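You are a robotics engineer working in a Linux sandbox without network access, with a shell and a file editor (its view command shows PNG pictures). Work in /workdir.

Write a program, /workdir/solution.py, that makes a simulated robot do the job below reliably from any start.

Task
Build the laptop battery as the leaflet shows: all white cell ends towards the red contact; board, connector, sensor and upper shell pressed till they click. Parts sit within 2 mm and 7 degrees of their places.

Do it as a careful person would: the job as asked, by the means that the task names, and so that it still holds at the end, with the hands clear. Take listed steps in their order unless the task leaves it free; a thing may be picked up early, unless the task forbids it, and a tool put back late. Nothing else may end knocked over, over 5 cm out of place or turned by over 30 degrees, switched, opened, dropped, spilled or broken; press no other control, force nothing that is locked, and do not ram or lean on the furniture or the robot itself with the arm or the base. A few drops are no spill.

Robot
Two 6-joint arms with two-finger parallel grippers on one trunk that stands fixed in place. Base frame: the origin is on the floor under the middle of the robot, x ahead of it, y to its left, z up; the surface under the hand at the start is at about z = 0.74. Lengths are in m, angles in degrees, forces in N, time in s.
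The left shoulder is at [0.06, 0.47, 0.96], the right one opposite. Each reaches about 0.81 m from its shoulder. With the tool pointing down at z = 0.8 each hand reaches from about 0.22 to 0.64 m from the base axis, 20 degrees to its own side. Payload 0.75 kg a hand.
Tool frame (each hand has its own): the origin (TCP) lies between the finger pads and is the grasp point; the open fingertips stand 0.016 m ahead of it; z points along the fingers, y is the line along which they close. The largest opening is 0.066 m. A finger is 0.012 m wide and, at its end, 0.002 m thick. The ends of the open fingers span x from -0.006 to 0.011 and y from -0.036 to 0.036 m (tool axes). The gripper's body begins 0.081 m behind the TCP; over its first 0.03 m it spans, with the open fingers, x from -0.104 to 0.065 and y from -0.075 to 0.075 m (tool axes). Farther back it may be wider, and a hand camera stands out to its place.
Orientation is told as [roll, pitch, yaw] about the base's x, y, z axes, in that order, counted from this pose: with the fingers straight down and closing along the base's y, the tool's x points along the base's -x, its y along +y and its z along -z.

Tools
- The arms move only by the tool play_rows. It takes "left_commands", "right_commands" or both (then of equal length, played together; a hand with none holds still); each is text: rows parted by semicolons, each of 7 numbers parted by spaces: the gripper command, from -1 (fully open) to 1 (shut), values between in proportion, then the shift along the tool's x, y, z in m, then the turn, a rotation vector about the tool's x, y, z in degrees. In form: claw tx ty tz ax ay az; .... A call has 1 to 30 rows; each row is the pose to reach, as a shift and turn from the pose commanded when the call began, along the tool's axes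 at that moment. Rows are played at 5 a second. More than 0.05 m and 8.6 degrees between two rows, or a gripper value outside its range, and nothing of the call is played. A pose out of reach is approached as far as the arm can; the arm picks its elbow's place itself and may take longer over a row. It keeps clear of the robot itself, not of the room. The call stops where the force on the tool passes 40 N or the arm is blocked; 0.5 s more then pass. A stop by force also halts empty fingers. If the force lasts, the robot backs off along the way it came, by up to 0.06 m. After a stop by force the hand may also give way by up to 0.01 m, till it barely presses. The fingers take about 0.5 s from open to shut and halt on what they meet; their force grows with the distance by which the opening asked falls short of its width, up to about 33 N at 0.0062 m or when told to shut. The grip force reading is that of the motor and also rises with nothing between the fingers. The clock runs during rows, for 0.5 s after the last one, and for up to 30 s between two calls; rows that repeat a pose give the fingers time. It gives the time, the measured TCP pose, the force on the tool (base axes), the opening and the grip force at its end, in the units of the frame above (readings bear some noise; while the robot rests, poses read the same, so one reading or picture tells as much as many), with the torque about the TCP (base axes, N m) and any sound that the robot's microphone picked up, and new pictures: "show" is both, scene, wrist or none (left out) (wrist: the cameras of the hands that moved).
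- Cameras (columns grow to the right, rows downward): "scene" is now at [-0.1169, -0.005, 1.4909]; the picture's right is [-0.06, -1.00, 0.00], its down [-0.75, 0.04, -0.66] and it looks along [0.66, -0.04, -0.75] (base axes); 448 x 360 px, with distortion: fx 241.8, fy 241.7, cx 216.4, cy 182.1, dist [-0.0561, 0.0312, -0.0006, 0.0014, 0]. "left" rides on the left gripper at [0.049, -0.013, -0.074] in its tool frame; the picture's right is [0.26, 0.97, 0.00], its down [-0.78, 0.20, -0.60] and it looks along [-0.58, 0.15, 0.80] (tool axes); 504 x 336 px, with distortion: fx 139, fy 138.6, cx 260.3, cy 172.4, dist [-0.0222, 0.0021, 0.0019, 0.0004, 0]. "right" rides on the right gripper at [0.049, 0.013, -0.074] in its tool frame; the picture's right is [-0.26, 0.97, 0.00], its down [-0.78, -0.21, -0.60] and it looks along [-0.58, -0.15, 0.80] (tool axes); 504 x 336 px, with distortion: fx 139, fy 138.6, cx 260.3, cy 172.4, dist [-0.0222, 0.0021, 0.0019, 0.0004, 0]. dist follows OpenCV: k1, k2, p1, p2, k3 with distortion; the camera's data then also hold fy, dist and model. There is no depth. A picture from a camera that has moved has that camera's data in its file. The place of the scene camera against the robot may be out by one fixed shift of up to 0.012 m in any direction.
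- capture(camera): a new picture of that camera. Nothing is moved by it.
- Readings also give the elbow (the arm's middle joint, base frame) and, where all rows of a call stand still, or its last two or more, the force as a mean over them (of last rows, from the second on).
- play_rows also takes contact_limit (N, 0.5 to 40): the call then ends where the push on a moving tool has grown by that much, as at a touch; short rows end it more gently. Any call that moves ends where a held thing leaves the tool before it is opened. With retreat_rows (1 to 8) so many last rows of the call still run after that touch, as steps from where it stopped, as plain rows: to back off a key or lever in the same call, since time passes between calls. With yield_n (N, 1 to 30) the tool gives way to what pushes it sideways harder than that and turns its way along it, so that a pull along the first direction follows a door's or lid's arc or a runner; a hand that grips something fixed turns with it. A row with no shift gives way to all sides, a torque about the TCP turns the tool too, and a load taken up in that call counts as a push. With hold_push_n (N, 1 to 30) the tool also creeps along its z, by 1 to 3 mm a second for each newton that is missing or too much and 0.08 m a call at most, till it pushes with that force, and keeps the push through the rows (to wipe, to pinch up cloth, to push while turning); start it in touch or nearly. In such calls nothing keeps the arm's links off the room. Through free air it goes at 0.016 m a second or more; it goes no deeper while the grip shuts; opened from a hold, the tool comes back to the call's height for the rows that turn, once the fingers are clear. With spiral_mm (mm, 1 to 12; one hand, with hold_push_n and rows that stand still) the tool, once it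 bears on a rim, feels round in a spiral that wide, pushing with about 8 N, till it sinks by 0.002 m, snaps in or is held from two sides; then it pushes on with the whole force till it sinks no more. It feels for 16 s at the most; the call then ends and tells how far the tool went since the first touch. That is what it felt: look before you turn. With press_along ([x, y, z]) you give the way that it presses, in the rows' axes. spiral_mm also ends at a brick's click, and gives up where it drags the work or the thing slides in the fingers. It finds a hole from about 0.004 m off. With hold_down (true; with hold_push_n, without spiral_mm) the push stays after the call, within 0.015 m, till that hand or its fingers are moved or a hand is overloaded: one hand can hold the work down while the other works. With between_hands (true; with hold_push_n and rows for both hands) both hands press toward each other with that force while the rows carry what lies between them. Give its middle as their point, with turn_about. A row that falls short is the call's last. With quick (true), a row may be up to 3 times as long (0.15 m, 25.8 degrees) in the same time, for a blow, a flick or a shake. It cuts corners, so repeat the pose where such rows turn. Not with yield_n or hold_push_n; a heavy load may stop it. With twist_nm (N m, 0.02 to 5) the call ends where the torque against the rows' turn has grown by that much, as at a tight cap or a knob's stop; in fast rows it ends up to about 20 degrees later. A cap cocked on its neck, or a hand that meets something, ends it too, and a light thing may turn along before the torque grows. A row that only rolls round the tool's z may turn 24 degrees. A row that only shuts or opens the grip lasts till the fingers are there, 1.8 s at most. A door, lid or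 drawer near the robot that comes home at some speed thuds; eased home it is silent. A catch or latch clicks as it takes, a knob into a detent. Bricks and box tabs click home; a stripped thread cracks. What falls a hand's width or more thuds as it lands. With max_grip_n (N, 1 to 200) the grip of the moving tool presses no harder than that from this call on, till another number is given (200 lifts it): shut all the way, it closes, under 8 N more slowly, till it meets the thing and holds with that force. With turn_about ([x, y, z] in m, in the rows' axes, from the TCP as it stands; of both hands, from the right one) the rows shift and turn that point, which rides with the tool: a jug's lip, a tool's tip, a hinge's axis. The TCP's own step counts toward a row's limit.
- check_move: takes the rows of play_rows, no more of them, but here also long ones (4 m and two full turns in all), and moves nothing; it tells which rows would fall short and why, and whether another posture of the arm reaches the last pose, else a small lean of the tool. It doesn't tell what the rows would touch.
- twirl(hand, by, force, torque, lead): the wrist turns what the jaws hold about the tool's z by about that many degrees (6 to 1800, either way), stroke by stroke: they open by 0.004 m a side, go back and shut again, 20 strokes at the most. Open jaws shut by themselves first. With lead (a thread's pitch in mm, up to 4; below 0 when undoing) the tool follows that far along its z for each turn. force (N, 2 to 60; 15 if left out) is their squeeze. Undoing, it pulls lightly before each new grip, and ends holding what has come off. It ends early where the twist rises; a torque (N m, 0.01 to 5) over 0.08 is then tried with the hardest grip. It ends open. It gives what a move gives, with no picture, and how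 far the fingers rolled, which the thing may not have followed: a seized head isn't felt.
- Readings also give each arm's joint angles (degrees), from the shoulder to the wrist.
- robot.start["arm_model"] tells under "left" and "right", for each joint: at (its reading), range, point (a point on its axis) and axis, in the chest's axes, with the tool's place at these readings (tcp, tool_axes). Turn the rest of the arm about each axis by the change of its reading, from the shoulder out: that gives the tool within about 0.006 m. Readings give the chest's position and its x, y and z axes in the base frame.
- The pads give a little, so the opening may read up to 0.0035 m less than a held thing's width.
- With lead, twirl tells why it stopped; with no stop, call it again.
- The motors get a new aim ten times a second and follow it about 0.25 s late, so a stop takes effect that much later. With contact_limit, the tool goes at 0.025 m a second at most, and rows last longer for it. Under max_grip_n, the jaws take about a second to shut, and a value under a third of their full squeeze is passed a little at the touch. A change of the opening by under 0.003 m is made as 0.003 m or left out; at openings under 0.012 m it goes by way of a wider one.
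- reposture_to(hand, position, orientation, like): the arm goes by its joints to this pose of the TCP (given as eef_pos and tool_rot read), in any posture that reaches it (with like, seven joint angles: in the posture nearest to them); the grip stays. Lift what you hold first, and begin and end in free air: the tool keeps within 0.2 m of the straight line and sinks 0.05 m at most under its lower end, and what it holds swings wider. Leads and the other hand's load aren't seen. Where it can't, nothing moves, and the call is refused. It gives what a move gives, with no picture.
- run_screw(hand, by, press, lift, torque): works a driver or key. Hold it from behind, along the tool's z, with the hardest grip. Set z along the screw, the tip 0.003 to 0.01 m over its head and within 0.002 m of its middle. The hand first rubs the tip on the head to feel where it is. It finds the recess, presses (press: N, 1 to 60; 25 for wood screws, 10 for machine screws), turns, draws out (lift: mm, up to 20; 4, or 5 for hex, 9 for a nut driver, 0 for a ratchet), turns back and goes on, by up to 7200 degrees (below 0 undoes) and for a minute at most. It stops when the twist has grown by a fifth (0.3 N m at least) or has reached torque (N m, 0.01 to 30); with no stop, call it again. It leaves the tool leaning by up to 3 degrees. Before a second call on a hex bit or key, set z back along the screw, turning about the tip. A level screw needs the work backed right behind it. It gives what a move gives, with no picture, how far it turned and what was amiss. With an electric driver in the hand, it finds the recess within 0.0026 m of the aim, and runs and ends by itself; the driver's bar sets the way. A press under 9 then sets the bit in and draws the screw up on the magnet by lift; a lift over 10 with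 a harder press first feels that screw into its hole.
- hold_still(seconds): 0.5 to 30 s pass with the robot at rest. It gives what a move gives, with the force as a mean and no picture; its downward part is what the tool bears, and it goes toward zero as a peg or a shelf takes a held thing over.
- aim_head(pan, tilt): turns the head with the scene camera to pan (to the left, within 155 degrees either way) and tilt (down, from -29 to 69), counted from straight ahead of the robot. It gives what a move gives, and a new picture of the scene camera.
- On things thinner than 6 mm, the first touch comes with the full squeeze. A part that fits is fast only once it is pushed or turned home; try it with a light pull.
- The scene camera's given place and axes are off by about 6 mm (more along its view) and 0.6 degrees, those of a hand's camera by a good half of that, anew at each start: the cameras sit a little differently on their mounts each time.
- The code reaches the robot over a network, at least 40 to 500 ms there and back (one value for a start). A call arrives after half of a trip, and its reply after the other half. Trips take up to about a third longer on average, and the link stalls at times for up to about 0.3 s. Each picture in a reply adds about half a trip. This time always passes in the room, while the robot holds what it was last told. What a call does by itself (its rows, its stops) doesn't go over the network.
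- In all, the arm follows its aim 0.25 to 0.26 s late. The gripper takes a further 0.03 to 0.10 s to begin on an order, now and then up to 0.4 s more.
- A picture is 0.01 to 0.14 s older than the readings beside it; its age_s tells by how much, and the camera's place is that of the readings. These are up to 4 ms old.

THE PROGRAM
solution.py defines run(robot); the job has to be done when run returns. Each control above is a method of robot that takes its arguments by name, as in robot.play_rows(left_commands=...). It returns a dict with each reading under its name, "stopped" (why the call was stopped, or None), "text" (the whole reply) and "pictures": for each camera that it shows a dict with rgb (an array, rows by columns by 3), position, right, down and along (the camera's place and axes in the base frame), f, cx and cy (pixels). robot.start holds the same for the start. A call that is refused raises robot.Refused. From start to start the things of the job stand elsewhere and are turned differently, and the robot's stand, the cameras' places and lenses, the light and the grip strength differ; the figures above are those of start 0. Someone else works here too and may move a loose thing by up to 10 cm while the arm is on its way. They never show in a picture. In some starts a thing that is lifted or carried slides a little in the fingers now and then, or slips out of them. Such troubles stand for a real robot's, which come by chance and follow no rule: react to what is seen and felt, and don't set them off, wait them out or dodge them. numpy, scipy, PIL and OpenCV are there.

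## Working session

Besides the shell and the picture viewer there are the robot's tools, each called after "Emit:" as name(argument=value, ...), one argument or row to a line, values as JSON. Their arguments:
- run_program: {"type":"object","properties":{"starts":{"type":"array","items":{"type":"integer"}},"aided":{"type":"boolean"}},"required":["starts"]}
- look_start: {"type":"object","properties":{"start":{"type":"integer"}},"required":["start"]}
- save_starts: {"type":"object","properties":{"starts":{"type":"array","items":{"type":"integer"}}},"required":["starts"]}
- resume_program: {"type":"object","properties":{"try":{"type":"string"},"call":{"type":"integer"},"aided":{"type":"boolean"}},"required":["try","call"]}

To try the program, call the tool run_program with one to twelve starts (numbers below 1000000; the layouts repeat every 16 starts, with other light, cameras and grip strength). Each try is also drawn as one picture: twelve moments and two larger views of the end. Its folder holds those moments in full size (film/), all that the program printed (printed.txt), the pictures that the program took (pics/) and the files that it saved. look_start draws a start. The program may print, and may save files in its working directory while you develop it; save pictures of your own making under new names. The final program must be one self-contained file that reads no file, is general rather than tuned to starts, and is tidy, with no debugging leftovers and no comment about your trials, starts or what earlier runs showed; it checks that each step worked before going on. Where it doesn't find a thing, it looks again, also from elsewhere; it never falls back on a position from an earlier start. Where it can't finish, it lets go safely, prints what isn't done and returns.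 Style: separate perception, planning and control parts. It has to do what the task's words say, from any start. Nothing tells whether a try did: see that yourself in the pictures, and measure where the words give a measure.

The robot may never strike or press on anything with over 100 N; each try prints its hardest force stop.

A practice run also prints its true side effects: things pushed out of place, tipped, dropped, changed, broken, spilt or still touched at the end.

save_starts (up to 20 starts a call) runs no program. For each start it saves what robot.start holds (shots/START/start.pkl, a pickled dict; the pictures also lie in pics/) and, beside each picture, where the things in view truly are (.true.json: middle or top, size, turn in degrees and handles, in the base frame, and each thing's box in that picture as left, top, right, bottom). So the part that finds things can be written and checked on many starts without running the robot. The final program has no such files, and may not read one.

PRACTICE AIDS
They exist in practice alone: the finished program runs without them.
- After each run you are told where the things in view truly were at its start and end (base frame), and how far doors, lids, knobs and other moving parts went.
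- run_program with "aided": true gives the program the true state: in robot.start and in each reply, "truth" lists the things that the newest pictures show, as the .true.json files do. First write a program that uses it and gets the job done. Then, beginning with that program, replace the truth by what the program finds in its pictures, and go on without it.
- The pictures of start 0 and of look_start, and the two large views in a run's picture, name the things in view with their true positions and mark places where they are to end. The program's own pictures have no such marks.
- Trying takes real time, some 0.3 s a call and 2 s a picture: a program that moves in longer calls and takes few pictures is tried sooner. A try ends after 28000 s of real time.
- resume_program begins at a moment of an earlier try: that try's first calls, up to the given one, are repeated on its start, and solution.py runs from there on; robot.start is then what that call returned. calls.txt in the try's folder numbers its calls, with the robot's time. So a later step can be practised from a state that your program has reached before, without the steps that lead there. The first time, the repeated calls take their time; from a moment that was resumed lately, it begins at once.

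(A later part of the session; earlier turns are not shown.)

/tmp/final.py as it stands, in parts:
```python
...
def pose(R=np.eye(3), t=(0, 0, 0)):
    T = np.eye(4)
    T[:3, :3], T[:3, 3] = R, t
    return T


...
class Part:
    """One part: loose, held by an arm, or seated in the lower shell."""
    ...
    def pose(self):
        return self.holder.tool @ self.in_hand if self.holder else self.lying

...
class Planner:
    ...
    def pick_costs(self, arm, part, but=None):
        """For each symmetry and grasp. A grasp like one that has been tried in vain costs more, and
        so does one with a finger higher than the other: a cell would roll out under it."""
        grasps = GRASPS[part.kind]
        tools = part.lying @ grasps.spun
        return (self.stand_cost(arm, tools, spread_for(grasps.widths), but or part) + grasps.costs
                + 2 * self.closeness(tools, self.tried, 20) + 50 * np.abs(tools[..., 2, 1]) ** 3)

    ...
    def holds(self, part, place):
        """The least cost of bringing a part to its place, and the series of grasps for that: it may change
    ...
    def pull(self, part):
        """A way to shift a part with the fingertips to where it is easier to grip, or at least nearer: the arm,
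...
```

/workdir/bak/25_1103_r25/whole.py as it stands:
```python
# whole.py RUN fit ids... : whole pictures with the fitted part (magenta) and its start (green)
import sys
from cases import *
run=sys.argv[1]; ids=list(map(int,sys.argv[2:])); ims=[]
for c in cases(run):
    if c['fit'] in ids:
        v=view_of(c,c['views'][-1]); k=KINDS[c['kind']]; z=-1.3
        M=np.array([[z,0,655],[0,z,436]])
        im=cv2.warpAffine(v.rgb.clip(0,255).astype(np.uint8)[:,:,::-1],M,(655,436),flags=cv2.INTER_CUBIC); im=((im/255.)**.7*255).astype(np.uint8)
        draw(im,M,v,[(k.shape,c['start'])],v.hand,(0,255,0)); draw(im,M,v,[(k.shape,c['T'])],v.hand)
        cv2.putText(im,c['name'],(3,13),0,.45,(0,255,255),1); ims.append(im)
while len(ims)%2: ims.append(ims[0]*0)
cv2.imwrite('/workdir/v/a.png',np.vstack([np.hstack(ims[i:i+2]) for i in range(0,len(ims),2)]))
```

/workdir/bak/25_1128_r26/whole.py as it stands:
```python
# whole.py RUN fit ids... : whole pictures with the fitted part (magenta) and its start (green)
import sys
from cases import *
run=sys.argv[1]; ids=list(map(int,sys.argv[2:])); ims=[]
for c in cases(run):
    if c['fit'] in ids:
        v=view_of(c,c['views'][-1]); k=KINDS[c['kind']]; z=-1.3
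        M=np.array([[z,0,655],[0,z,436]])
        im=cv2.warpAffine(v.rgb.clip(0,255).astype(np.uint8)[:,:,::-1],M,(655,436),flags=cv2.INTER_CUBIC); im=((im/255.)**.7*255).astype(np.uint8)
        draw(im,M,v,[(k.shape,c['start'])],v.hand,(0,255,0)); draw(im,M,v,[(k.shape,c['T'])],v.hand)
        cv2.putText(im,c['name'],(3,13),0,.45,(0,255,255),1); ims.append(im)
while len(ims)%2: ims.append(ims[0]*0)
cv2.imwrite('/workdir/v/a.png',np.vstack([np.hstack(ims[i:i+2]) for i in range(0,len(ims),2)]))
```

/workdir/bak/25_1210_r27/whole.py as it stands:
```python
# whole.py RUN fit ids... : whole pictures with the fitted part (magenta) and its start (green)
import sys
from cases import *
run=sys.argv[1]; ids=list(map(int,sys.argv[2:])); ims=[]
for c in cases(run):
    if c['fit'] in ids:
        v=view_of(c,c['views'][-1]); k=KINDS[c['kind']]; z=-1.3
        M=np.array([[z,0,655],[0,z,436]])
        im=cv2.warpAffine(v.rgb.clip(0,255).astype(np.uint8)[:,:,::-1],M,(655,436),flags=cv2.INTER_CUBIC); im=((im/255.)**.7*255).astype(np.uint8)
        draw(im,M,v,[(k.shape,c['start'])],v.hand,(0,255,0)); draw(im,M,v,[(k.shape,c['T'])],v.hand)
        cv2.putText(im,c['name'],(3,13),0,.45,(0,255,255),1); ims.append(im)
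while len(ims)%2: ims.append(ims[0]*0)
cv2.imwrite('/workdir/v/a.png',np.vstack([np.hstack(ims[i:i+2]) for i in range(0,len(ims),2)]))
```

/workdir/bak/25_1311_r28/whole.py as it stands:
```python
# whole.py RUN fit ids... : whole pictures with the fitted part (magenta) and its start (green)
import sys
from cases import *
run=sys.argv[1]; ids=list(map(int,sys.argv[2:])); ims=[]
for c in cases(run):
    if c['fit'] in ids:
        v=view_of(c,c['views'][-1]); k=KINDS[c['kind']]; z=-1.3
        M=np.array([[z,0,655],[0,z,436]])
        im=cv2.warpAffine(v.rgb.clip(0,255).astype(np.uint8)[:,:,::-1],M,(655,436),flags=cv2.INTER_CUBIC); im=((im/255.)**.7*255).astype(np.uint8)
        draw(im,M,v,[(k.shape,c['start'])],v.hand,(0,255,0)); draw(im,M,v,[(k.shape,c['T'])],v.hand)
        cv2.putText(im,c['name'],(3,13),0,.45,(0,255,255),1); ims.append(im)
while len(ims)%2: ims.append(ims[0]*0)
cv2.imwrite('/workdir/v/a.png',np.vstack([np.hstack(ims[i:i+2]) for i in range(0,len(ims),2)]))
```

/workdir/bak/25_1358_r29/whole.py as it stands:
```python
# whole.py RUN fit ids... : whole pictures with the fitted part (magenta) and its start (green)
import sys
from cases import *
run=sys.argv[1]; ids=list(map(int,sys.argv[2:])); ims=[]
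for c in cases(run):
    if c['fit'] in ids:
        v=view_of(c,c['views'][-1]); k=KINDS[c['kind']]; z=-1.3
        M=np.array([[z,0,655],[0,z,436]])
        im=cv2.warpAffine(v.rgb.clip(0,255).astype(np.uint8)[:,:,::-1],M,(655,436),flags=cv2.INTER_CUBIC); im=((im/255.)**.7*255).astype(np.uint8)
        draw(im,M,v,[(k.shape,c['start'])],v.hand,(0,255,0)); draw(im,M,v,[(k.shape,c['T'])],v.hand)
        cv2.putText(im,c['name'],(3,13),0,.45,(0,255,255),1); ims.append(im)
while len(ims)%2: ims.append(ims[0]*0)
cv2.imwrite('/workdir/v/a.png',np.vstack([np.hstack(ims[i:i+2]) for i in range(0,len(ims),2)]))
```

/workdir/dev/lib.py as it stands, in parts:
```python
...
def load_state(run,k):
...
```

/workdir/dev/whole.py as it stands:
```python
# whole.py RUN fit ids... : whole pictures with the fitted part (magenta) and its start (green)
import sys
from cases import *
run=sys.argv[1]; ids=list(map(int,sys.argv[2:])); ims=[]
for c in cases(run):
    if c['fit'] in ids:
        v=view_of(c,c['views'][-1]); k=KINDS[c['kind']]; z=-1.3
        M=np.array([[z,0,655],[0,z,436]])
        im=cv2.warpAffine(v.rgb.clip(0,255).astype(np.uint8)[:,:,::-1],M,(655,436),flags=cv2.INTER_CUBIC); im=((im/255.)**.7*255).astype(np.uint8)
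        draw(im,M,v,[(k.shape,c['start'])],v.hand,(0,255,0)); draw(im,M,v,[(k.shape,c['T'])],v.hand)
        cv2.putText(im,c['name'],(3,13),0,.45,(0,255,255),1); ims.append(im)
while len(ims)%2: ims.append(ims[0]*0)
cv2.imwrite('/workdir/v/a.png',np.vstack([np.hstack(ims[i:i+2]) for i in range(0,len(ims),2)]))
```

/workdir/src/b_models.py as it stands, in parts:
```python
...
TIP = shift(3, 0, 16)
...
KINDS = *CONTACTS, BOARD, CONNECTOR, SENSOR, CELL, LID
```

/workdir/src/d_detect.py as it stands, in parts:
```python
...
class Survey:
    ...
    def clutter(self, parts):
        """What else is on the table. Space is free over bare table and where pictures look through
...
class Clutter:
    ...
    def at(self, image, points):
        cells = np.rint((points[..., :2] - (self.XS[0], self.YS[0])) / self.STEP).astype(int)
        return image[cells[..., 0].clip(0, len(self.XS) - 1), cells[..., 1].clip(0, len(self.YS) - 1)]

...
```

```bash
cd /workdir; cat src/i_fit.py; sed -n '/^class Clutter/,$p' src/d_detect.py
```

```text
# ======================================================================================
# Control: putting parts into the lower shell
# ======================================================================================

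class Fitter(Handler):
    """The joints are too soft and sticky to hit a slot exactly. So one corner of a part goes in
    first, with room to spare, and is then pushed against the slot's end, which guides the rest."""

    SPARE = 2.5
    AIMS = (0, 0), (0, 1), (0.6, 0), (-0.6, 1.5), (0, 3), (1.2, 1), (-1.2, 1), (0, -1), (0.6, 2.5), (-0.6, 0)

    def check(self, part, view, carried=False):
        """See how the hand stands to the shell, and the part to the hand."""
        self.bench.register(view)
        self.watch(part, view, self.SLIPPED * (1 if carried else part.kind.plain))

    def snapped(self, part):
        return part.kind.catch > 0 and self.rig.ear.clicked

    def stays(self, part, entry):
        """Whether a part is better left in the lower shell after trouble than lifted out again."""
        if part.dropped:
            return part.kind.catch > 0 and distance(part.pose, entry.seat)[0] < 20
        return self.snapped(part) or entry.sunk(part.pose)

    def put_in(self, part, place):
        kind = part.kind
        self.rig.make_way(part.holder)
        _, spin, entry = self.planner.entry(part, place)
        part.reframe(spin)
        try:
            if not (self.fold_on if kind is LID else self.lead_in)(part, entry):
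                return
        except Trouble:
            if not (part.holder and self.stays(part, entry)):
                raise
        part.place = place if self.snapped(part) else None
        view = self.let_go(part)
        if kind is not LID:
            part.lying = self.bench.seat(place) @ shift(0, 0, 1 + kind.catch / 2)
        if kind is CONNECTOR and not self.snapped(part):
            part.doubt()
        self.review(part, place, view)

    def carry(self, part, tool, slip):
        """Bring a part over the shell, and tell whether it is still held as it was."""
        planned = part.in_hand
        self.check(part, self.rig.travel(part.holder, tool, show=True), True)
        return np.less(distance(planned, part.in_hand), (slip, 8)).all()

    def lead_in(self, part, entry):
        """Bring a part into its slot and, if it is held near its middle, press it home.
        False if that has to be planned anew."""
        arm, kind = part.holder, part.kind

        def tool(*where, **how):
            return entry.pose(*where, **how) @ inv(part.in_hand)

        if not self.carry(part, tool(kind.mouth + 20, 1, self.SPARE), 3):
            return False
        part.twins, part.evidence = part.twins[:1], part.evidence[:1]
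        for count, (across, back) in enumerate(self.AIMS):
            if kind is CONNECTOR or kind is SENSOR and not count:
                self.feel_height(part, entry, tool, count > 0)
            if self.lead_toe(part, entry, tool, across, self.SPARE + back) and self.lower_heel(part, entry, tool):
                arm.bear(entry.last @ inv(part.in_hand), 0.4 * entry.ahead, 3)
                note("level", entry.state(part.pose))  #dev
                if kind is CELL or self.work_down(part, entry, tool):
                    break
            if self.snapped(part) or not self.draw_out(part, RIM - FLOOR + 2.5 - min(entry.state(part.pose)[:2])):
                break
            if count + 1 == len(self.AIMS) or arm.calibration.margin(tool(0)) < 4 and count:
                self.planner.tried.append(tool(entry.deep, 1, 1.5))
                raise Trouble("the %s does not find its slot" % kind.name)
        for room in 3.5, 5.0:
            if kind.catch and not self.snapped(part) and abs(part.grip) < 20:
                self.grip_anew(part, entry, room)
                self.press(part, arm, -self.bench.shell[:3, 0])
        return True

    def grip_anew(self, part, entry, room):
        """Shift the fingers on a part that stands in its slot, so that they press on its middle and stay
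        clear of the rim as it goes home."""
        arm, tips = part.holder, apply(entry.seat @ inv(part.in_hand), finger_cloud(part.width))
        rise, along = max(TABLE_Z + RIM + room - tips[:, 2].min(), 0), 0 if part.kind is BOARD else -part.grip
        note("rise %.1f along %.1f" % (rise, along))  #dev
        if rise < 1 and abs(along) < 3.5:
            return
        arm.relax()
        part.released()
        goal = shift(rise * Z + along * entry.seat[:3, 1]) @ arm.tool
        for _ in range(3):
            arm.grip(part.width + 5)
            arm.move(goal, 4)
            arm.settle(goal, (1.5, 1.5, 0.9))
            arm.grip(0, 5)
            note("regripped gap %.1f" % arm.gap, arm.miss(goal))  #dev
            if arm.gap > 0.45 * part.width:
                return part.grasped(arm, part.width)
            goal = shift(-Z) @ goal
        raise Trouble("the fingers have not got the %s" % part.kind.name)

    def feel_height(self, part, entry, tool, firmly):
        """Stand a part on the wall beside its slot, clear of the contacts: that tells how far out the hand's
        height is. Pushed firmly, a part that has turned in the fingers comes level again."""
        arm, wall = part.holder, RIM - FLOOR
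        beside = dict(across=-4.2, back=3.0 * entry.end * (1 if part.kind is CONNECTOR else -1))
        self.check(part, arm.move(tool(wall + 6, **beside), 4, show=True))
        arm.settle(tool(wall + 3.5, **beside), 0.9)
        arm.move(tool(wall - 5, **beside), 2.5, free=False)
        for force in (5, 8) if firmly else ():
            arm.bear(tool(wall, **beside), -force * Z)
            note("levelling", force, entry.state(part.pose))  #dev
        error = np.mean(entry.state(part.pose)[:2]) - wall
        note("felt", entry.state(part.pose), "error %.1f" % error)  #dev
        arm.relax()
        arm.move(shift(0, 0, 4) @ arm.tool, 2, free=False)
        if abs(error) < 3.8:
            entry.seat = shift(error * Z) @ entry.seat

    def lead_toe(self, part, entry, tool, across, back):
        """Dip the toe, and tell whether it has gone into the slot."""
        arm, top = part.holder, max(part.kind.mouth, RIM - FLOOR)
        self.check(part, arm.move(tool(top + 5, 1, back, across), 4, show=True))
        tolerance = 1.2 - 0.6 * np.abs(entry.aside)
        arm.settle(tool(top + 3, 1, back, across), tolerance, part.in_hand @ entry.toe)
        note("hover", entry.state(part.pose))  #dev
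        arm.move(tool(entry.deep - 0.4, 1, back, across), 2.5, free=False)
        note("dip", entry.state(part.pose), "wanted %.1f" % entry.deep)  #dev
        return entry.state(part.pose).toe < (entry.deep + top) / 2

    def lower_heel(self, part, entry, tool):
        """Push the toe against the slot's end and let the heel down, if need be swinging it from side to side;
        tell whether it may have gone in. It has not if the toe rides out over that end.
        A tall part is pushed less, or it would turn in the fingers."""
        arm, kind = part.holder, part.kind
        ease, ends = min(1, 9 / kind.half[2]), []
        for force, swings in (0.8, [0]), (1.6, [0, 1, -1]), (2.6, [0, 2, -2]):
            arm.bear(tool(entry.deep - 0.4, 1), ease * force * (entry.ahead - 0.7 * Z), 3)
            state = entry.state(part.pose)
            note("slide", state)  #dev
            if state.back < -4 or entry.strayed(part.pose):
                return False
            ends.append(min(state.back, 0))
            for swing in swings if state.back < 1.2 or force > 2.5 else ():
                yaw = entry.end * np.degrees(swing / 2 / kind.half[1])
                arm.bear(tool(entry.low, entry.slant, 0, swing / 2, yaw),
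                         ease * force * (entry.ahead - Z) + 0.3 * swing * entry.aside)
                note("heel", entry.state(part.pose))  #dev
                if kind is not CELL and entry.state(part.pose).back < ends[0] - 2.6:
                    return False
                if entry.state(part.pose).heel < kind.mouth - 1.2:
                    return True
        return kind.catch > 0 and not entry.strayed(part.pose)

    def work_down(self, part, entry, tool):
        """Rock a part under a light push till it is down, and tell whether it is."""
        arm, kind, height = part.holder, part.kind, np.inf
        enough = (kind.catch + kind.mouth) / 2 if kind.catch else 3.2
        for amount in 0, 1, 1.8, 2.5:
            for along, across in ((1, 1), (-1, -1), (1, -1), (-1, 1)) if amount else ():
                push = amount * (0.5 * along * entry.ahead + 0.3 * across * entry.aside)
                arm.bear(tool(0, yaw=along * across * amount * 15 / kind.half[1]), push - 2.5 * Z, rest=0)
            self.check(part, arm.bear(tool(0), -2.5 * Z, show=True))
            note("down", entry.state(part.pose))  #dev
            before, height = height, max(entry.state(part.pose)[:2])
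            if height < kind.catch + 1.2 or before - 0.4 < height < enough or self.snapped(part):
                break
        return height < enough and not entry.strayed(part.pose)

    def press(self, part, arm, inward):
        """Press down harder and harder till a part clicks. A slight slant keeps the shell from tipping."""
        start, most = arm.tool, 8 if not part.kind.catch else 18 if part.holder and part.kind is CONNECTOR else 26
        for force in range(6, most + 1, 2):
            arm.bear(start, force * (0.08 * inward - Z), 1)
            note("press", force, "reads %.0f" % arm.force, -arm.miss(start))  #dev
            if self.snapped(part) or arm.force > 33 or np.linalg.norm(arm.miss(start)) > 7:
                break

    def review(self, part, place, view):
        """See whether a part that has been let go sits in its place. A click is proof of that."""
        bench, spread = self.bench, part.kind.plain * np.array([1, 1, 3, 3, 3, 1.5])
        bench.register(view)
        if self.snapped(part):
            return bench.seat_part(part, place)
        if part.kind is LID:
            part.lying = bench.seat(place) @ shift(0, 0, 2)
            seen = bench.locate(part, self.rig.look_at_shell(), self.ROUGH)
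        else:
            seen = bench.locate(part, [view], spread)
        for goal in () if seen else self.planner.closer_sights(view.arm, part.lying[:3, 3]):
            view = self.rig.travel(view.arm, goal, show=True)
            bench.register(view)
            seen = seen or bench.locate(part, [view], 2 * spread)
        offset = bench.offset(part, place)
        note("review", part.kind.name, offset.ravel(), seen)  #dev
        if not seen:
            bench.lose(part)
            raise Trouble("the %s is not in its place" % part.kind.name)
        if not part.kind.catch and max(np.abs(offset[:, :2]).max(), offset[:, 2].max()) < 3:
            bench.seat_part(part, place)

    def is_started(self, part, place):
        """Whether a loose part is in its slot, but not home, and pressing on it may help."""
        offset = self.bench.offset(part, place)
        return part.presses < 3 and np.abs(offset[:, :2]).max() < 2.5 and offset[:, 2].max() < part.kind.mouth - 1.0

    def press_home(self, part, place):
        """Press on the higher half of a part that is in its slot."""
        bench, heights = self.bench, self.bench.offset(part, place)[:, 2]
        part.presses += 1
        view = self.press_on(part, min(0.5 * part.kind.half[1], 25 * part.presses) * np.clip(heights[1] - heights[0], -1, 1))
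        part.lying = shift((bench.seat(place)[2, 3] - part.lying[2, 3]) / 2 * Z) @ part.lying
        self.review(part, place, view)

    def press_on(self, part, along):
        """Press with the fingertips on top of a part, that far from its middle, and give a picture of it."""
        bench, across = self.bench, heading(part.lying[:3, 1]) - 90

        def point():
            return apply(part.lying, along * Y) + part.kind.half[2] * Z

        cost, arm, tool = self.planner.touch(part, [point() + 3 * Z], (across, across + 180))
        if np.isinf(cost):
            raise Trouble("the %s cannot be pressed" % part.kind.name)
        self.rig.make_way(arm)
        tool, arm.opening = shift(-point() - 3 * Z) @ tool, 36
        view = self.rig.travel(arm, drawn_back(shift(point()) @ tool, 25), show=True)
        bench.register(view)
        bench.locate(part, [view], self.NEAR / 2)
        arm.opening = 0
        self.touch(arm, shift(point()) @ tool)
        self.press(part, arm, -bench.shell[:3, 0])
        return self.lift_off(arm)

    def fold_on(self, lid, entry):
        """Hook a front corner of the upper shell over the lip, draw it up to the lip, and fold it down.
        It is pressed at once only if it is held near its middle. False if that has to be planned anew."""
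        arm, seat, end, central = lid.holder, entry.seat, 1 if lid.grip > 0 else -1, abs(lid.grip) < 62
        corners = LID.half * [(-1, end, -1), (-1, -end, -1), (1, end, -1), (1, -end, -1)]
        inward = seat[:3, 0] - end * seat[:3, 1]

        def tool(height, out=(0, 0), tilt=0.0, roll=0.0):
            tipped = about(shift(corners[0]), [0, 0, 0, -end * tilt, -roll, 0])
            return seat @ shift(-out[0], end * out[1], height) @ tipped @ inv(lid.in_hand)

        def state():
            return apply(inv(seat) @ lid.pose, corners) - corners

        if not self.carry(lid, tool(26, (65, 0)), 5):
            return False
        arm.move(tool(22), 15)
        arm.settle(tool(20, (0, 0), 0.7, 4), 1.0)
        arm.move(tool(6, (0.5, 0.5), 0.7, 4), 4)
        for count, out in enumerate([(1, 1), (1, 1), (2, 2), (0.3, 2), (2, 0.3)]):
            if count:
                arm.relax()
            arm.move(tool(4.5, out, 0.7, 4), 3, free=False)
            arm.settle(tool(4, out, 0.7, 4), 0.8)
            note("lid hover", state().ravel())  #dev
            arm.bear(tool(-1, out, 0.7, 4), -1.0 * Z, 3)
            note("lid corner", state().ravel())  #dev
            arm.bear(tool(0, (0, 0), 0.7, 4), 1.5 * inward - 1.5 * Z, 3)
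            note("lid drawn", state().ravel())  #dev
            arm.bear(tool(0, (0, 0), 0, 4), 1.5 * inward - 2 * Z, 2)
            note("lid edge", state().ravel())  #dev
            arm.bear(tool(0), 1.0 * inward - 3 * Z, 4)
            note("lid folded", state().ravel())  #dev
            self.check(lid, arm.bear(tool(0), -4 * Z, show=True))
            note("lid seen", state().ravel())  #dev
            level = state()[:, 2].max() < 5.5
            if central:
                self.press(lid, arm, 0 * X)
            note("lid pressed", state().ravel())  #dev
            if self.snapped(lid) or level and (count > 1 or not central):
                break
        return True
class Clutter:
    """Maps of how high other things may stand on the table, of how much of it is bare, and of the rests.
    Posts, which stand alone and are easily tipped, are told from the others."""

    STEP = 6.0
    XS, YS = np.arange(200, 800, STEP), np.arange(-600, 600, STEP)

    def __init__(self, heights, bare, rests):
        _, labels, stats, _ = cv2.connectedComponentsWithStats(np.uint8(heights > 0), connectivity=4)
        alone = stats[labels, cv2.CC_STAT_AREA] < 80
        self.posts, self.others = self.sloped(heights * alone), self.sloped(heights * ~alone)
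        self.beside = cv2.dilate(np.uint8(heights > 0), np.ones((7, 7)))
        self.room = cv2.distanceTransform(np.uint8(bare & ~rests), cv2.DIST_L2, 3) * self.STEP
        self.ground = TABLE_Z + REST_HEIGHT * cv2.blur(np.float32(rests), (3, 3))

    def sloped(self, heights):
        heights = cv2.dilate(heights, np.ones((3, 3)))
        for _ in range(12):
            heights = np.maximum(heights, cv2.dilate(heights, np.ones((3, 3))) - 2 * self.STEP)
        return heights

    def at(self, image, points):
        cells = np.rint((points[..., :2] - (self.XS[0], self.YS[0])) / self.STEP).astype(int)
        return image[cells[..., 0].clip(0, len(self.XS) - 1), cells[..., 1].clip(0, len(self.YS) - 1)]

    def depth(self, points):
        """How deep each set of points reaches into what may stand there; posts count most."""
        posts, others = (np.where(heights > 0, TABLE_Z + heights - points[..., 2], 0).max(-1).clip(0)
                         for heights in (self.at(self.posts, points), self.at(self.others, points)))
        return posts + 0.3 * others

    def cost(self, tips, body):
        """For a stack of hands: what it costs to have the fingertips in a rest and the body in other things."""
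        sunk = (self.at(self.ground, tips) - tips[..., 2].clip(TABLE_Z)).max(-1).clip(0)
        return 0.35 * sunk ** 2 + 0.3 * self.depth(body)
```

```bash
cd /workdir; sed -n '/STEP 6/,/STEP 7/p' runs/029_start235/log.txt | grep " fit " | cut -c1-110 | head -24
```

```text
[377 829]  fit 171 lying heat sensor agr 0.33 len 143 [0.5 -4.1 0.1 3.1 0.4 -19.3] share 0.47 [0.0 -17.0 -7.5 
[377 829]  fit 172 lying heat sensor agr 0.30 len 143 [0.6 -4.4 0.0 0.1 0.0 -15.8] share 0.47 [0.0 -20.5 -16.5
[377 829]  fit 173 lying heat sensor agr 0.19 len 124 [-5.0 3.5 -1.3 -0.0 -0.0 -17.6] share 0.37 [-1.4 -14.0 0
[384 840]  fit 174 lying heat sensor agr 0.48 len 120 [0.8 0.4 -2.0 2.5 1.6 -21.3] share 0.72 [0.0 -33.1 -60.6
[384 840]  fit 175 lying heat sensor agr 0.46 len 124 [0.0 0.1 -0.4 0.1 0.1 -21.2] share 0.71 [0.0 -30.0 -63.9
[384 840]  fit 176 lying heat sensor agr 0.26 len 76 [-6.6 3.6 -1.1 -0.1 0.2 -11.5] share 0.37 [0.0 -18.1 -21.
[391 850]  fit 177 lying heat sensor agr 0.49 len 136 [1.0 -0.1 -1.6 0.0 0.2 -5.5] share 0.72 [0.0 -41.2 -90.9
[391 850]  fit 178 lying heat sensor agr 0.48 len 138 [0.2 -0.2 -0.5 -0.0 0.1 -5.4] share 0.72 [0.0 -46.9 -101
[391 850]  fit 179 lying heat sensor agr 0.32 len 90 [-6.7 4.2 -0.7 0.3 0.4 2.5] share 0.43 [0.0 -27.3 -62.5 -
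[402 870]  fit 180 lying heat sensor agr 0.48 len 147 [4.8 -3.2 -3.1 0.9 -0.4 -23.6] share 0.64 [0.0 -74.4 -14
[402 870]  fit 181 lying heat sensor agr 0.48 len 153 [3.3 -3.2 -0.6 -0.0 0.2 -24.0] share 0.56 [0.0 -68.5 -13
[402 870]  fit 182 lying heat sensor agr 0.30 len 100 [-2.1 2.3 -1.1 0.2 0.5 -11.3] share 0.44 [0.0 -47.8 -107
[409 881]  fit 183 lying heat sensor agr 0.47 len 158 [0.5 0.4 -1.4 -0.4 0.0 -0.6] share 0.78 [0.0 -89.4 -168.
[409 881]  fit 184 lying heat sensor agr 0.47 len 160 [0.2 0.0 -0.6 -0.2 0.1 -0.6] share 0.77 [0.0 -88.9 -165.
[409 881]  fit 185 lying heat sensor agr 0.28 len 100 [-3.5 -7.9 -2.7 -0.4 0.1 -0.8] share 0.11 [0.0 -67.7 -14
[413 887]  fit 186 lying heat sensor agr 0.47 len 348 [0.4 0.3 -0.9 -0.3 0.2 -0.2] share 0.74 [0.0 -127.0]
[413 887]  fit 187 lying heat sensor agr 0.47 len 350 [0.2 0.2 -1.1 -0.3 0.2 -0.1] share 0.74 [0.0 -126.6]
[420 898]  fit 188 held heat sensor agr 0.43 len 151 [-0.9 -0.2 0.8 -0.2 0.2 -0.1] share 0.77 [0.0 -166.8]
[422 904]  fit 189 held heat sensor agr 0.41 len 150 [-0.1 -0.2 0.9 -0.3 -1.1 -0.2] share 0.38 [0.0]
[428 914]  fit 190 lying heat sensor agr 0.55 len 176 [0.4 -0.1 -0.9 -0.3 0.0 -0.1] share 0.78 [0.0]
[428 914]  fit 191 lying heat sensor agr 0.55 len 177 [0.7 -0.4 -1.0 -0.3 -0.0 -0.1] share 0.77 [0.0]
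[428 914]  fit 192 lying heat sensor agr 0.27 len 108 [7.7 -4.2 -3.8 -0.1 0.3 0.7] share 0.32 [0.0]
[431 926]  fit 193 lying heat sensor agr 0.58 len 172 [0.8 -1.0 0.2 1.0 -1.2 -0.9] share 0.81 [0.0]
[431 926]  fit 194 lying heat sensor agr 0.56 len 175 [0.9 -1.0 -0.1 -0.2 -0.1 -0.5] share 0.81 [0.0]
```

```bash
cd /workdir; dev/py dev/whole.py 029_start235 172 175 178 181 184 187
```

```text
(no output)
```

View /workdir/v/a.png

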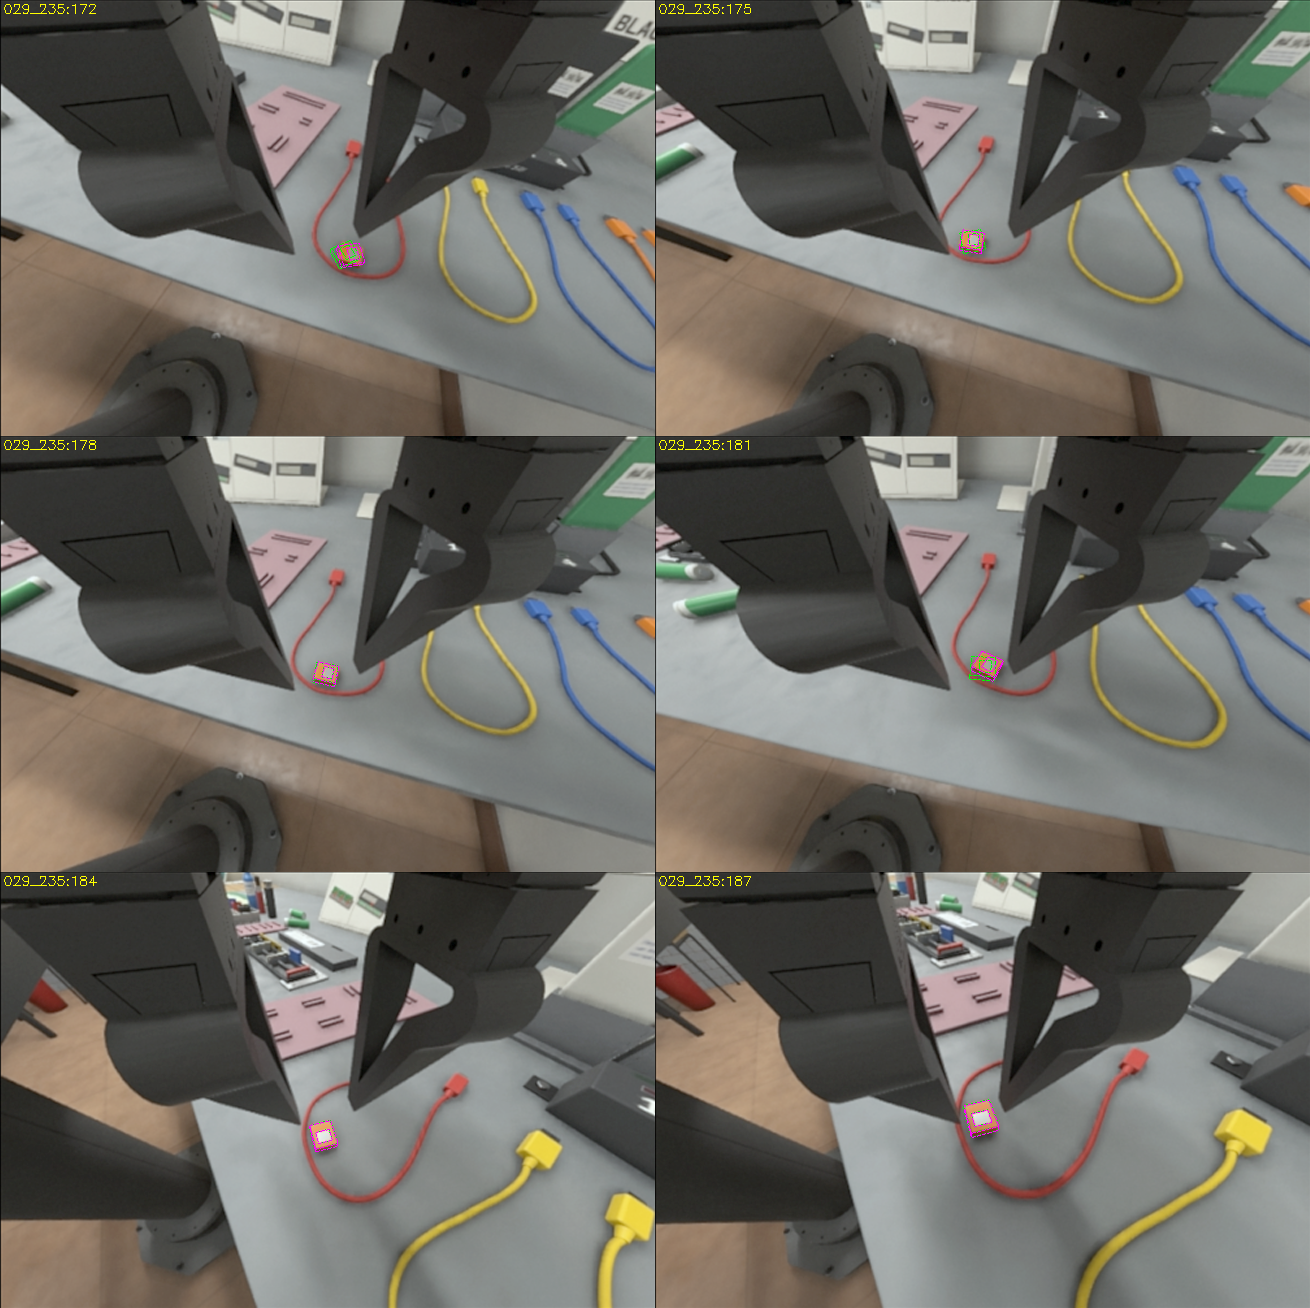

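```bash
cd /workdir; cat dev/t_plan6.py; sed -n '/def load_state/,/^def /p' dev/lib.py; sed -n '/def trace_move/,/^def /p;/def trace_step/,/^def /p' dev/trace.py; for f in runs/02[6-9]_*/log.txt; do grep " plan \| pull \|pulled\|TROUBLE\|=== STEP" $f | awk -v f=$f '/ pull /{print f; print "   ", prev; print "   ", $0; p=1} / plan /{if(p){print "    ->", $0; p=0}} {prev=$0}' | cut -c1-130; done | head -150
```

```text
from lib import *
steps=[(k,p) for k in KINDS for p in k.places]
for run in sys.argv[1:]:
  out=[]
  for step in (0,3,4,5,6,7,8,9,10,12,13):
    try: B,arms,pl=load_state(run,step)
    except IndexError: continue
    kind,place=steps[step]; parts=[p for p in B.parts if p.kind is kind and p.place is None]
    if not parts: continue
    cost,series,part=min([(*pl.holds(p,place),p) for p in parts[:2]],key=lambda x:x[0])
    if series is None: out.append('%d none'%step); continue
    g=series[-1]; c=pl.place_costs(g.arm,part,place,g.tool[None],np.array([g.width]))[...,0]; end,spin=np.unravel_index(c.argmin(),c.shape)
    e=Entry(kind,B.seat(place),(1,-1)[end]); m=g.arm.calibration.margin(e.pose(e.deep,1,0)@kind.alike[spin]@g.tool)
    out.append('%d:%.1f %s m%.0f'%(step,cost,''.join(x.arm.side[0].upper() if x.in_air else x.arm.side[0] for x in series),m))
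  print(run[4:],' | '.join(out),flush=True)
def load_state(run,k):
    S=pickle.load(open(glob.glob('/workdir/runs/%s*/st/%d.pkl'%(run,k))[0],'rb')); B=Bench(); B.shell,B.play=S['shell'],S['play']
    B.clutter=Clutter.__new__(Clutter); B.clutter.__dict__.update(S['clutter'])
    for d in S['parts']:
        p=Part(KINDS[d['kind']],d['lying']); p.__dict__.update(d,kind=p.kind); p.place=None if d['place'] is None else p.kind.places[d['place']]; B.parts.append(p)
    arms=[FakeArm('left'),FakeArm('right')]
    arms[1].other,arms[0].other=arms
    for a,d in zip(arms,S['arms']): a.calibration.x,a.calibration.P,a.calibration.q=d['cal']; a.mount=d['mount']
    return B,arms,Planner(B,arms)
def trace_case(*a): pass
def trace_step(job,kind,place):
    k=[p is place for _,p in job.steps].index(True); note('=== STEP',k,kind.name,'cpu %.0f'%time.process_time())
    os.makedirs('st',exist_ok=True); pickle.dump(state_of(job),open('st/%d.pkl'%k,'wb'))
def picture_of(view,bodies,others=(),label='',size=330,focus=None):
def trace_move(job):
    if TR.get('t',0)>LIMIT or TR.get('t',0)-TR['t_step']>STEP_LIMIT: note('OUT OF TIME'); trace_end(); raise Enough
_step=trace_step
def trace_step(job,kind,place): TR['t_step']=TR.get('t',0); _step(job,kind,place)
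def trace_step(job,kind,place): TR['t_step']=TR.get('t',0); _step(job,kind,place)
_run=run
def run(robot):
runs/026_start153/log.txt
    [596 1380] plan upper battery shell inf None [655.2 -61.1 747.5]
    [596 1380] pull right [699.3 -155.8 763.1] [0.7 0.2 -0.7] [-82.2 -17.5 -0.0]
    -> [607 1412] plan upper battery shell 4.5 (right,False) [598.5 -69.6 746.6]
runs/026_start154/log.txt
    [265 642] plan control board 12.4 (right,False) (left,True) [336.9 -36.9 743.1]
    [265 642] pull left [308.1 -19.8 759.7] [0.0 -0.1 -1.0] [83.7 27.2 -0.0]
    -> [276 680] plan control board 5.1 (right,False) (left,True) [399.4 -17.9 743.7]
runs/026_start158/log.txt
    [293 656] plan heat sensor 14.7 (right,False) (right,False) (left,True) [625.0 -100.0 743.0]
    [293 656] pull right [639.1 -102.2 757.1] [0.6 0.2 -0.8] [-62.7 6.6 -0.0]
    -> [295 667] plan heat sensor 12.8 (right,False) (right,False) (left,True) [628.2 -99.2 742.7]
runs/026_start158/log.txt
    [295 667] plan heat sensor 12.8 (right,False) (right,False) (left,True) [628.2 -99.2 742.7]
    [295 667] pull right [642.8 -93.1 757.7] [0.6 0.2 -0.8] [-60.8 -16.4 -0.0]
    -> [305 688] plan heat sensor 9.1 (right,False) (right,False) (left,True) [574.1 -114.7 742.5]
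runs/026_start160/log.txt
    [561 1325] plan battery cell inf None [649.6 73.8 747.7]
    [561 1325] pull left [659.0 89.4 767.1] [0.7 -0.2 -0.7] [-62.8 4.7 -0.0]
    -> [573 1356] plan battery cell 5.8 (left,False) (right,True) [597.8 77.5 747.7]
runs/026_start163/log.txt
    [180 402] plan control board inf None [629.5 -122.3 743.1]
    [180 402] pull right [646.3 -124.8 757.4] [0.5 0.1 -0.8] [-62.7 -6.6 -0.0]
    -> [192 430] plan control board 15.1 (right,False) (left,True) [585.7 -130.2 743.9]
runs/026_start163/log.txt
    [192 430] plan control board 15.1 (right,False) (left,True) [585.7 -130.2 743.9]
    [192 430] pull right [611.3 -174.5 760.9] [0.2 0.1 -1.0] [-25.9 -2.7 -0.0]
    -> [202 451] plan control board 12.7 (right,False) (left,True) [582.0 -131.6 744.0]
runs/026_start163/log.txt
    [202 451] plan control board 12.7 (right,False) (left,True) [582.0 -131.6 744.0]
    [202 451] pull right [605.4 -155.2 761.1] [0.2 0.1 -1.0] [-25.9 -2.6 -0.0]
    -> [211 469] plan control board 8.8 (right,False) (left,True) [570.4 -132.9 744.6]
runs/026_start178/log.txt
    [151 363] plan control board 12.7 (right,False) (left,True) [524.6 -427.6 742.8]
    [151 363] pull right [479.2 -392.5 756.1] [0.0 -0.6 -0.8] [75.9 44.6 -0.0]
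    -> [160 389] plan control board 8.6 (right,False) (left,True) (right,True) [568.8 -412.6 743.8]
runs/026_start187/log.txt
    [237 577] plan control board 6.5 (right,False) (left,True) [617.6 -147.4 748.2]
    [237 577] pull right [593.8 -135.9 766.7] [0.5 0.3 -0.8] [26.7 -29.8 -0.0]
    -> [239 584] plan control board 6.3 (right,False) (left,True) [625.6 -148.5 747.5]
runs/026_start187/log.txt
    [239 584] plan control board 6.3 (right,False) (left,True) [625.6 -148.5 747.5]
    [239 584] pull right [588.8 -140.5 767.1] [0.4 0.2 -0.9] [17.2 -36.1 -0.0]
    -> [248 604] plan control board 6.0 (right,False) (left,True) [629.6 -162.3 744.9]
runs/026_start187/log.txt
    [262 637] plan control board 7.1 (right,False) (left,True) [630.5 -158.0 746.2]
    [262 637] pull right [576.4 -165.3 764.7] [0.2 0.1 -1.0] [14.4 -21.6 -0.0]
    -> [274 662] plan control board 7.1 (right,False) (left,True) [630.4 -157.9 745.0]
runs/026_start187/log.txt
    [668 1536] plan upper battery shell inf None [648.0 15.0 747.5]
    [668 1536] pull left [674.6 120.4 762.1] [0.7 -0.2 -0.7] [-86.0 0.0 -0.0]
    -> [678 1569] plan upper battery shell 6.9 (left,False) [603.8 5.9 748.3]
runs/027_start167/log.txt
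    [538 1019] plan upper battery shell inf None [600.5 -15.0 747.5]
    [538 1019] pull right [636.4 -124.2 766.2] [0.5 0.1 -0.8] [-63.0 0.0 -0.0]
    -> [553 1050] plan upper battery shell 3.9 (right,False) [572.3 -12.6 746.8]
runs/027_start169/log.txt
    [710 1243] plan upper battery shell inf None [655.2 -61.1 747.5]
    [710 1243] pull right [707.1 -154.1 763.1] [0.7 0.2 -0.7] [-86.1 -18.3 -0.0]
    -> [731 1281] plan upper battery shell 4.2 (right,False) [600.9 -67.6 746.4]
runs/027_start170/log.txt
    [610 1218] plan upper battery shell inf None [635.5 65.0 747.5]
    [610 1218] pull left [672.5 168.7 767.7] [0.5 -0.1 -0.8] [-40.0 0.0 -0.0]
    -> [623 1244] plan upper battery shell 6.5 (left,False) [621.1 61.2 747.3]
runs/027_start179/log.txt
    [213 477] plan control board inf None [624.5 -115.0 743.1]
    [213 477] pull right [592.4 -80.1 757.0] [0.5 0.3 -0.8] [40.0 -0.0 -0.0]
    -> [233 516] plan control board 11.0 (right,False) (left,True) [643.9 -119.2 743.9]
runs/027_start179/log.txt
    [774 1476] plan battery cell inf None [448.8 2.6 755.0]
    [774 1476] pull right [429.2 -3.5 777.8] [0.2 0.2 -1.0] [63.0 1.4 -0.0]
    -> [786 1517] plan battery cell 1.8 (left,False) [343.9 1.7 749.0]
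runs/027_start203/log.txt
    [783 1605] plan heat sensor inf None [521.5 -34.7 748.0]
    [783 1605] pull right [538.8 -34.4 769.4] [0.4 0.2 -0.9] [-84.6 -24.2 -0.0]
    -> [789 1618] plan heat sensor inf None [520.7 -34.9 748.0]
runs/027_start203/log.txt
    [789 1618] plan heat sensor inf None [520.7 -34.9 748.0]
    [789 1618] pull right [536.9 -37.6 769.7] [0.4 0.2 -0.9] [-86.9 -13.7 -0.0]
runs/028_start174/log.txt
    [322 657] plan heat sensor 14.8 (right,False) (right,False) (left,True) [635.0 -102.5 743.0]
    [322 657] pull right [650.3 -105.2 757.9] [0.6 0.2 -0.8] [-62.7 6.6 -0.0]
    -> [324 668] plan heat sensor 12.0 (right,False) (right,False) (left,True) [640.4 -102.7 742.5]
runs/028_start174/log.txt
    [324 668] plan heat sensor 12.0 (right,False) (right,False) (left,True) [640.4 -102.7 742.5]
    [324 668] pull right [653.5 -95.4 756.6] [0.6 0.2 -0.8] [-38.3 -11.5 -0.0]
    -> [333 685] plan heat sensor 11.3 (right,False) (right,False) (left,True) [611.8 -114.8 742.0]
runs/028_start176/log.txt
    [571 1092] plan battery cell inf None [651.5 76.6 747.7]
    [571 1092] pull left [660.9 92.1 767.6] [0.7 -0.2 -0.7] [-87.7 7.4 -0.0]
    -> [586 1120] plan battery cell 3.4 (left,False) [575.8 79.3 747.7]
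runs/028_start183/log.txt
    [630 1173] plan upper battery shell inf None [600.5 -7.5 747.5]
    [630 1173] pull right [633.7 -113.6 765.0] [0.5 0.1 -0.8] [-63.0 0.0 -0.0]
    -> [649 1210] plan upper battery shell 3.9 (right,False) [574.1 -4.3 747.9]
runs/028_start185/log.txt
    [600 1108] plan upper battery shell inf None [647.7 -66.1 747.5]
    [600 1108] pull right [699.6 -159.1 763.1] [0.7 0.2 -0.7] [-86.1 -18.3 -0.0]
    -> [620 1145] plan upper battery shell 4.5 (right,False) [602.2 -69.8 747.1]
runs/028_start195/log.txt
    [255 636] plan control board inf None [632.0 -122.3 743.1]
    [255 636] pull right [652.8 -164.6 757.8] [0.4 0.2 -0.9] [-25.9 -2.7 -0.0]
    -> [262 648] plan control board inf None [640.5 -125.2 744.1]
runs/028_start195/log.txt
    [262 648] plan control board inf None [640.5 -125.2 744.1]
    [262 648] pull right [655.7 -147.2 757.7] [0.5 0.1 -0.8] [-26.0 -1.2 -0.0]
    -> [283 686] plan control board 7.5 (right,False) (left,True) [624.7 -124.7 743.9]
runs/028_start202/log.txt
    [564 1274] plan upper battery shell inf None [625.5 55.0 747.5]
    [564 1274] pull left [659.7 156.4 765.8] [0.5 0.0 -0.8] [-40.0 0.0 -0.0]
    -> [572 1297] plan upper battery shell 5.1 (left,False) [608.1 52.2 746.9]
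runs/028_start219/log.txt
    [611 1194] plan battery cell 21.7 (left,False) (right,True) [740.7 327.4 748.9]
    [611 1194] pull left [744.2 353.4 770.6] [0.5 0.0 -0.8] [-87.1 -12.9 -0.0]
    -> [618 1212] plan battery cell 33.8 (left,False) [752.7 329.2 748.9]
runs/028_start219/log.txt
    [618 1212] plan battery cell 33.8 (left,False) [752.7 329.2 748.9]
    [618 1212] pull left [755.9 316.8 769.9] [0.6 0.0 -0.8] [-83.3 -10.6 -0.0]
    -> [637 1247] plan battery cell 6.1 (left,False) (right,True) [669.8 318.7 748.2]
runs/029_start184/log.txt
    [388 811] plan heat sensor 12.1 (right,False) (left,True) (right,True) [600.9 -168.2 742.4]
    [388 811] pull right [617.4 -180.7 758.7] [0.5 0.0 -0.8] [-36.0 17.3 -0.0]
    -> [396 827] plan heat sensor 13.1 (right,False) (left,False) (right,True) [611.5 -175.1 742.2]
runs/029_start184/log.txt
    [396 827] plan heat sensor 13.1 (right,False) (left,False) (right,True) [611.5 -175.1 742.2]
    [396 827] pull right [628.4 -189.9 758.2] [0.5 0.1 -0.8] [-56.7 27.5 -0.0]
    -> [414 857] plan heat sensor 8.7 (right,False) (left,False) (right,True) [560.2 -147.5 741.8]
runs/029_start186/log.txt
    [815 1464] plan upper battery shell inf None [610.5 47.5 747.5]
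    [815 1464] pull left [644.7 148.9 765.8] [0.5 0.0 -0.8] [-40.0 0.0 -0.0]
    -> [827 1489] plan upper battery shell 5.4 (left,False) [590.2 42.2 746.9]
runs/029_start192/log.txt
    [374 800] plan heat sensor 13.5 (right,False) (left,False) (right,True) [659.2 -176.0 742.4]
    [374 800] pull right [671.1 -161.9 758.0] [0.6 0.0 -0.8] [-51.3 -36.5 -0.0]
    -> [387 830] plan heat sensor 8.6 (right,False) (left,False) (right,True) [611.8 -206.2 741.7]
runs/029_start193/log.txt
    [281 577] plan control board 7.4 (right,False) (left,True) [593.6 -132.2 751.7]
    [281 577] pull right [593.2 -170.0 770.5] [0.4 0.2 -0.9] [29.9 55.5 -0.0]
    -> [288 593] plan control board 5.6 (right,False) (left,True) [599.0 -129.5 750.7]
runs/029_start193/log.txt
    [288 593] plan control board 5.6 (right,False) (left,True) [599.0 -129.5 750.7]
    [288 593] pull right [585.7 -156.9 771.0] [0.3 0.3 -0.9] [9.8 38.8 -0.0]
    -> [303 626] plan control board 6.3 (right,False) (left,True) [600.9 -123.3 749.1]
runs/029_start211/log.txt
    [174 386] plan control board inf None [642.0 -127.3 743.1]
    [174 386] pull right [662.2 -168.1 757.6] [0.4 0.1 -0.9] [-25.9 -2.7 -0.0]
    -> [175 391] plan control board inf None [649.8 -130.9 744.2]
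runs/029_start211/log.txt
    [175 391] plan control board inf None [649.8 -130.9 744.2]
    [175 391] pull right [665.0 -152.9 757.9] [0.5 0.1 -0.8] [-26.0 -1.1 -0.0]
```

```bash
cd /workdir; cat > dev/t_dear.py <<'E'
from lib import *
steps=[(k,p) for k in KINDS for p in k.places]
for run,step in (('026_start154',4),('026_start158',6),('026_start178',4),('028_start174',6),('029_start192',6),('029_start235',6),('029_start184',6),('028_start219',6),('027_start203',6),('026_start187',6)):
    try: B,arms,pl=load_state(run,step)
    except IndexError: continue
    kind,place=steps[step]; part=[p for p in B.parts if p.kind is kind and p.place is None][0]
    cost,series=pl.holds(part,place)
    pick=min(pl.pick_costs(a,part).min() for a in arms)
    plan=pl.pull(part)
    after=min(pl.pick_costs(a,Part(kind,plan[3]),part).min() for a in arms) if plan else None
    path=None
    if plan:
        tip=(plan[1]@TIP)[:3,3]; pts=tip+np.linspace(0,1,6)[:,None]*plan[2]; path=B.clutter.at(B.clutter.room,pts).round()
    print(run,kind.name,'cost %.1f pick %.1f after'%(cost,pick),after,path,part.pose[:3,3].round(),flush=True)
E
dev/py dev/t_dear.py; sed -n '/def clutter/,/^class /p' src/d_detect.py
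```

```text
026_start154 control board cost 8.3 pick 5.0 after 1.203684438489038 [11. 23. 29. 34. 46. 52.] [352. -95. 743.]
026_start158 heat sensor cost 15.0 pick 4.3 after 1.4717022546484624 [53. 63. 75. 69. 57. 40.] [ 625. -100.  743.]
026_start178 control board cost 6.8 pick 1.3 after 0.4230190299430206 [14. 17. 11.  0.  0. 11.] [ 521. -424.  743.]
028_start174 heat sensor cost 14.8 pick 4.2 after 1.4492582341574547 [49. 63. 74. 63. 52. 40.] [ 635. -102.  743.]
029_start192 heat sensor cost 10.8 pick 2.4 after 2.3376557538194263 [52. 54. 54. 52. 52. 52.] [ 652. -172.  743.]
029_start235 heat sensor cost 13.0 pick 0.4 after 0.4204655982361286 [28. 30. 25. 25. 28. 28.] [ 348. -278.  743.]
029_start184 heat sensor cost 8.7 pick 1.4 after 0.8335106165337489 [44. 40. 40. 40. 34. 34.] [ 595. -170.  743.]
028_start219 heat sensor cost 11.7 pick 0.5 after 0.5944460373017555 [29. 29. 29. 29. 29. 29.] [ 358. -282.  743.]
027_start203 heat sensor cost 11.9 pick 0.4 after 0.42943764734742274 [23. 29. 29. 30. 30. 30.] [ 355. -282.  743.]
026_start187 heat sensor cost 11.5 pick 0.4 after 0.4333455833225138 [23. 25. 28. 28. 29. 29.] [ 332. -290.  743.]
    def clutter(self, parts):
        """What else is on the table. Space is free over bare table and where pictures look through
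        it at bare table. That makes thin things too low, and wide ones that hide nothing too high."""
        plain = [(np.abs(seen - tones(TABLE_TONE)) < (0.09, 0.09, 0.2)).all(-1) * free
                 for seen, free in zip(self.tones, self.open)]
        pink = [np.float32(nearness(seen, PINK) > 0.3) * free for seen, free in zip(self.tones, self.open)]
        bare = list(map(np.maximum, plain, pink))

        def share(images, height):
            points = level(Clutter.XS, Clutter.YS, TABLE_Z + height)
            shown, seen = (sum(map(sample, self.views, each, itertools.repeat(points))) for each in (images, self.open))
            return shown / (seen + 0.1)

        known = np.any([shape.clearance(apply(inv(T), level(Clutter.XS, Clutter.YS, T[2, 3]))) < 18
                        for shape, T in parts], 0)
        low = share(bare, 3) > 0.35
        standing, heights = ~low & ~known & (np.cumsum(low, 0) > 2), np.zeros(low.shape, np.float32)
        flat = cv2.erode(np.uint8(standing & (np.cumsum(low[::-1], 0)[::-1] > 12)), np.ones((15, 15)))
        flat = cv2.dilate(flat, np.ones((25, 25))) > 0
        for height in range(10, 130, 8):
            points = level(Clutter.XS, Clutter.YS, TABLE_Z + height)
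            through = [cv2.erode(sample(view, image, points), np.ones((3, 3))) for view, image in zip(self.views, bare)]
            standing &= cv2.erode(share(bare, height), np.ones((3, 3))) < 0.35
            heights[standing & (np.max(through, 0) < 0.9)] = 1.2 * height + 10
            standing &= ~flat
        rests = cv2.morphologyEx(np.uint8(share(pink, REST_HEIGHT) > 0.4), cv2.MORPH_CLOSE, np.ones((9, 9))) > 0
        return Clutter(heights, known | (share(plain, 3) > 0.45), rests)


class Clutter:
```

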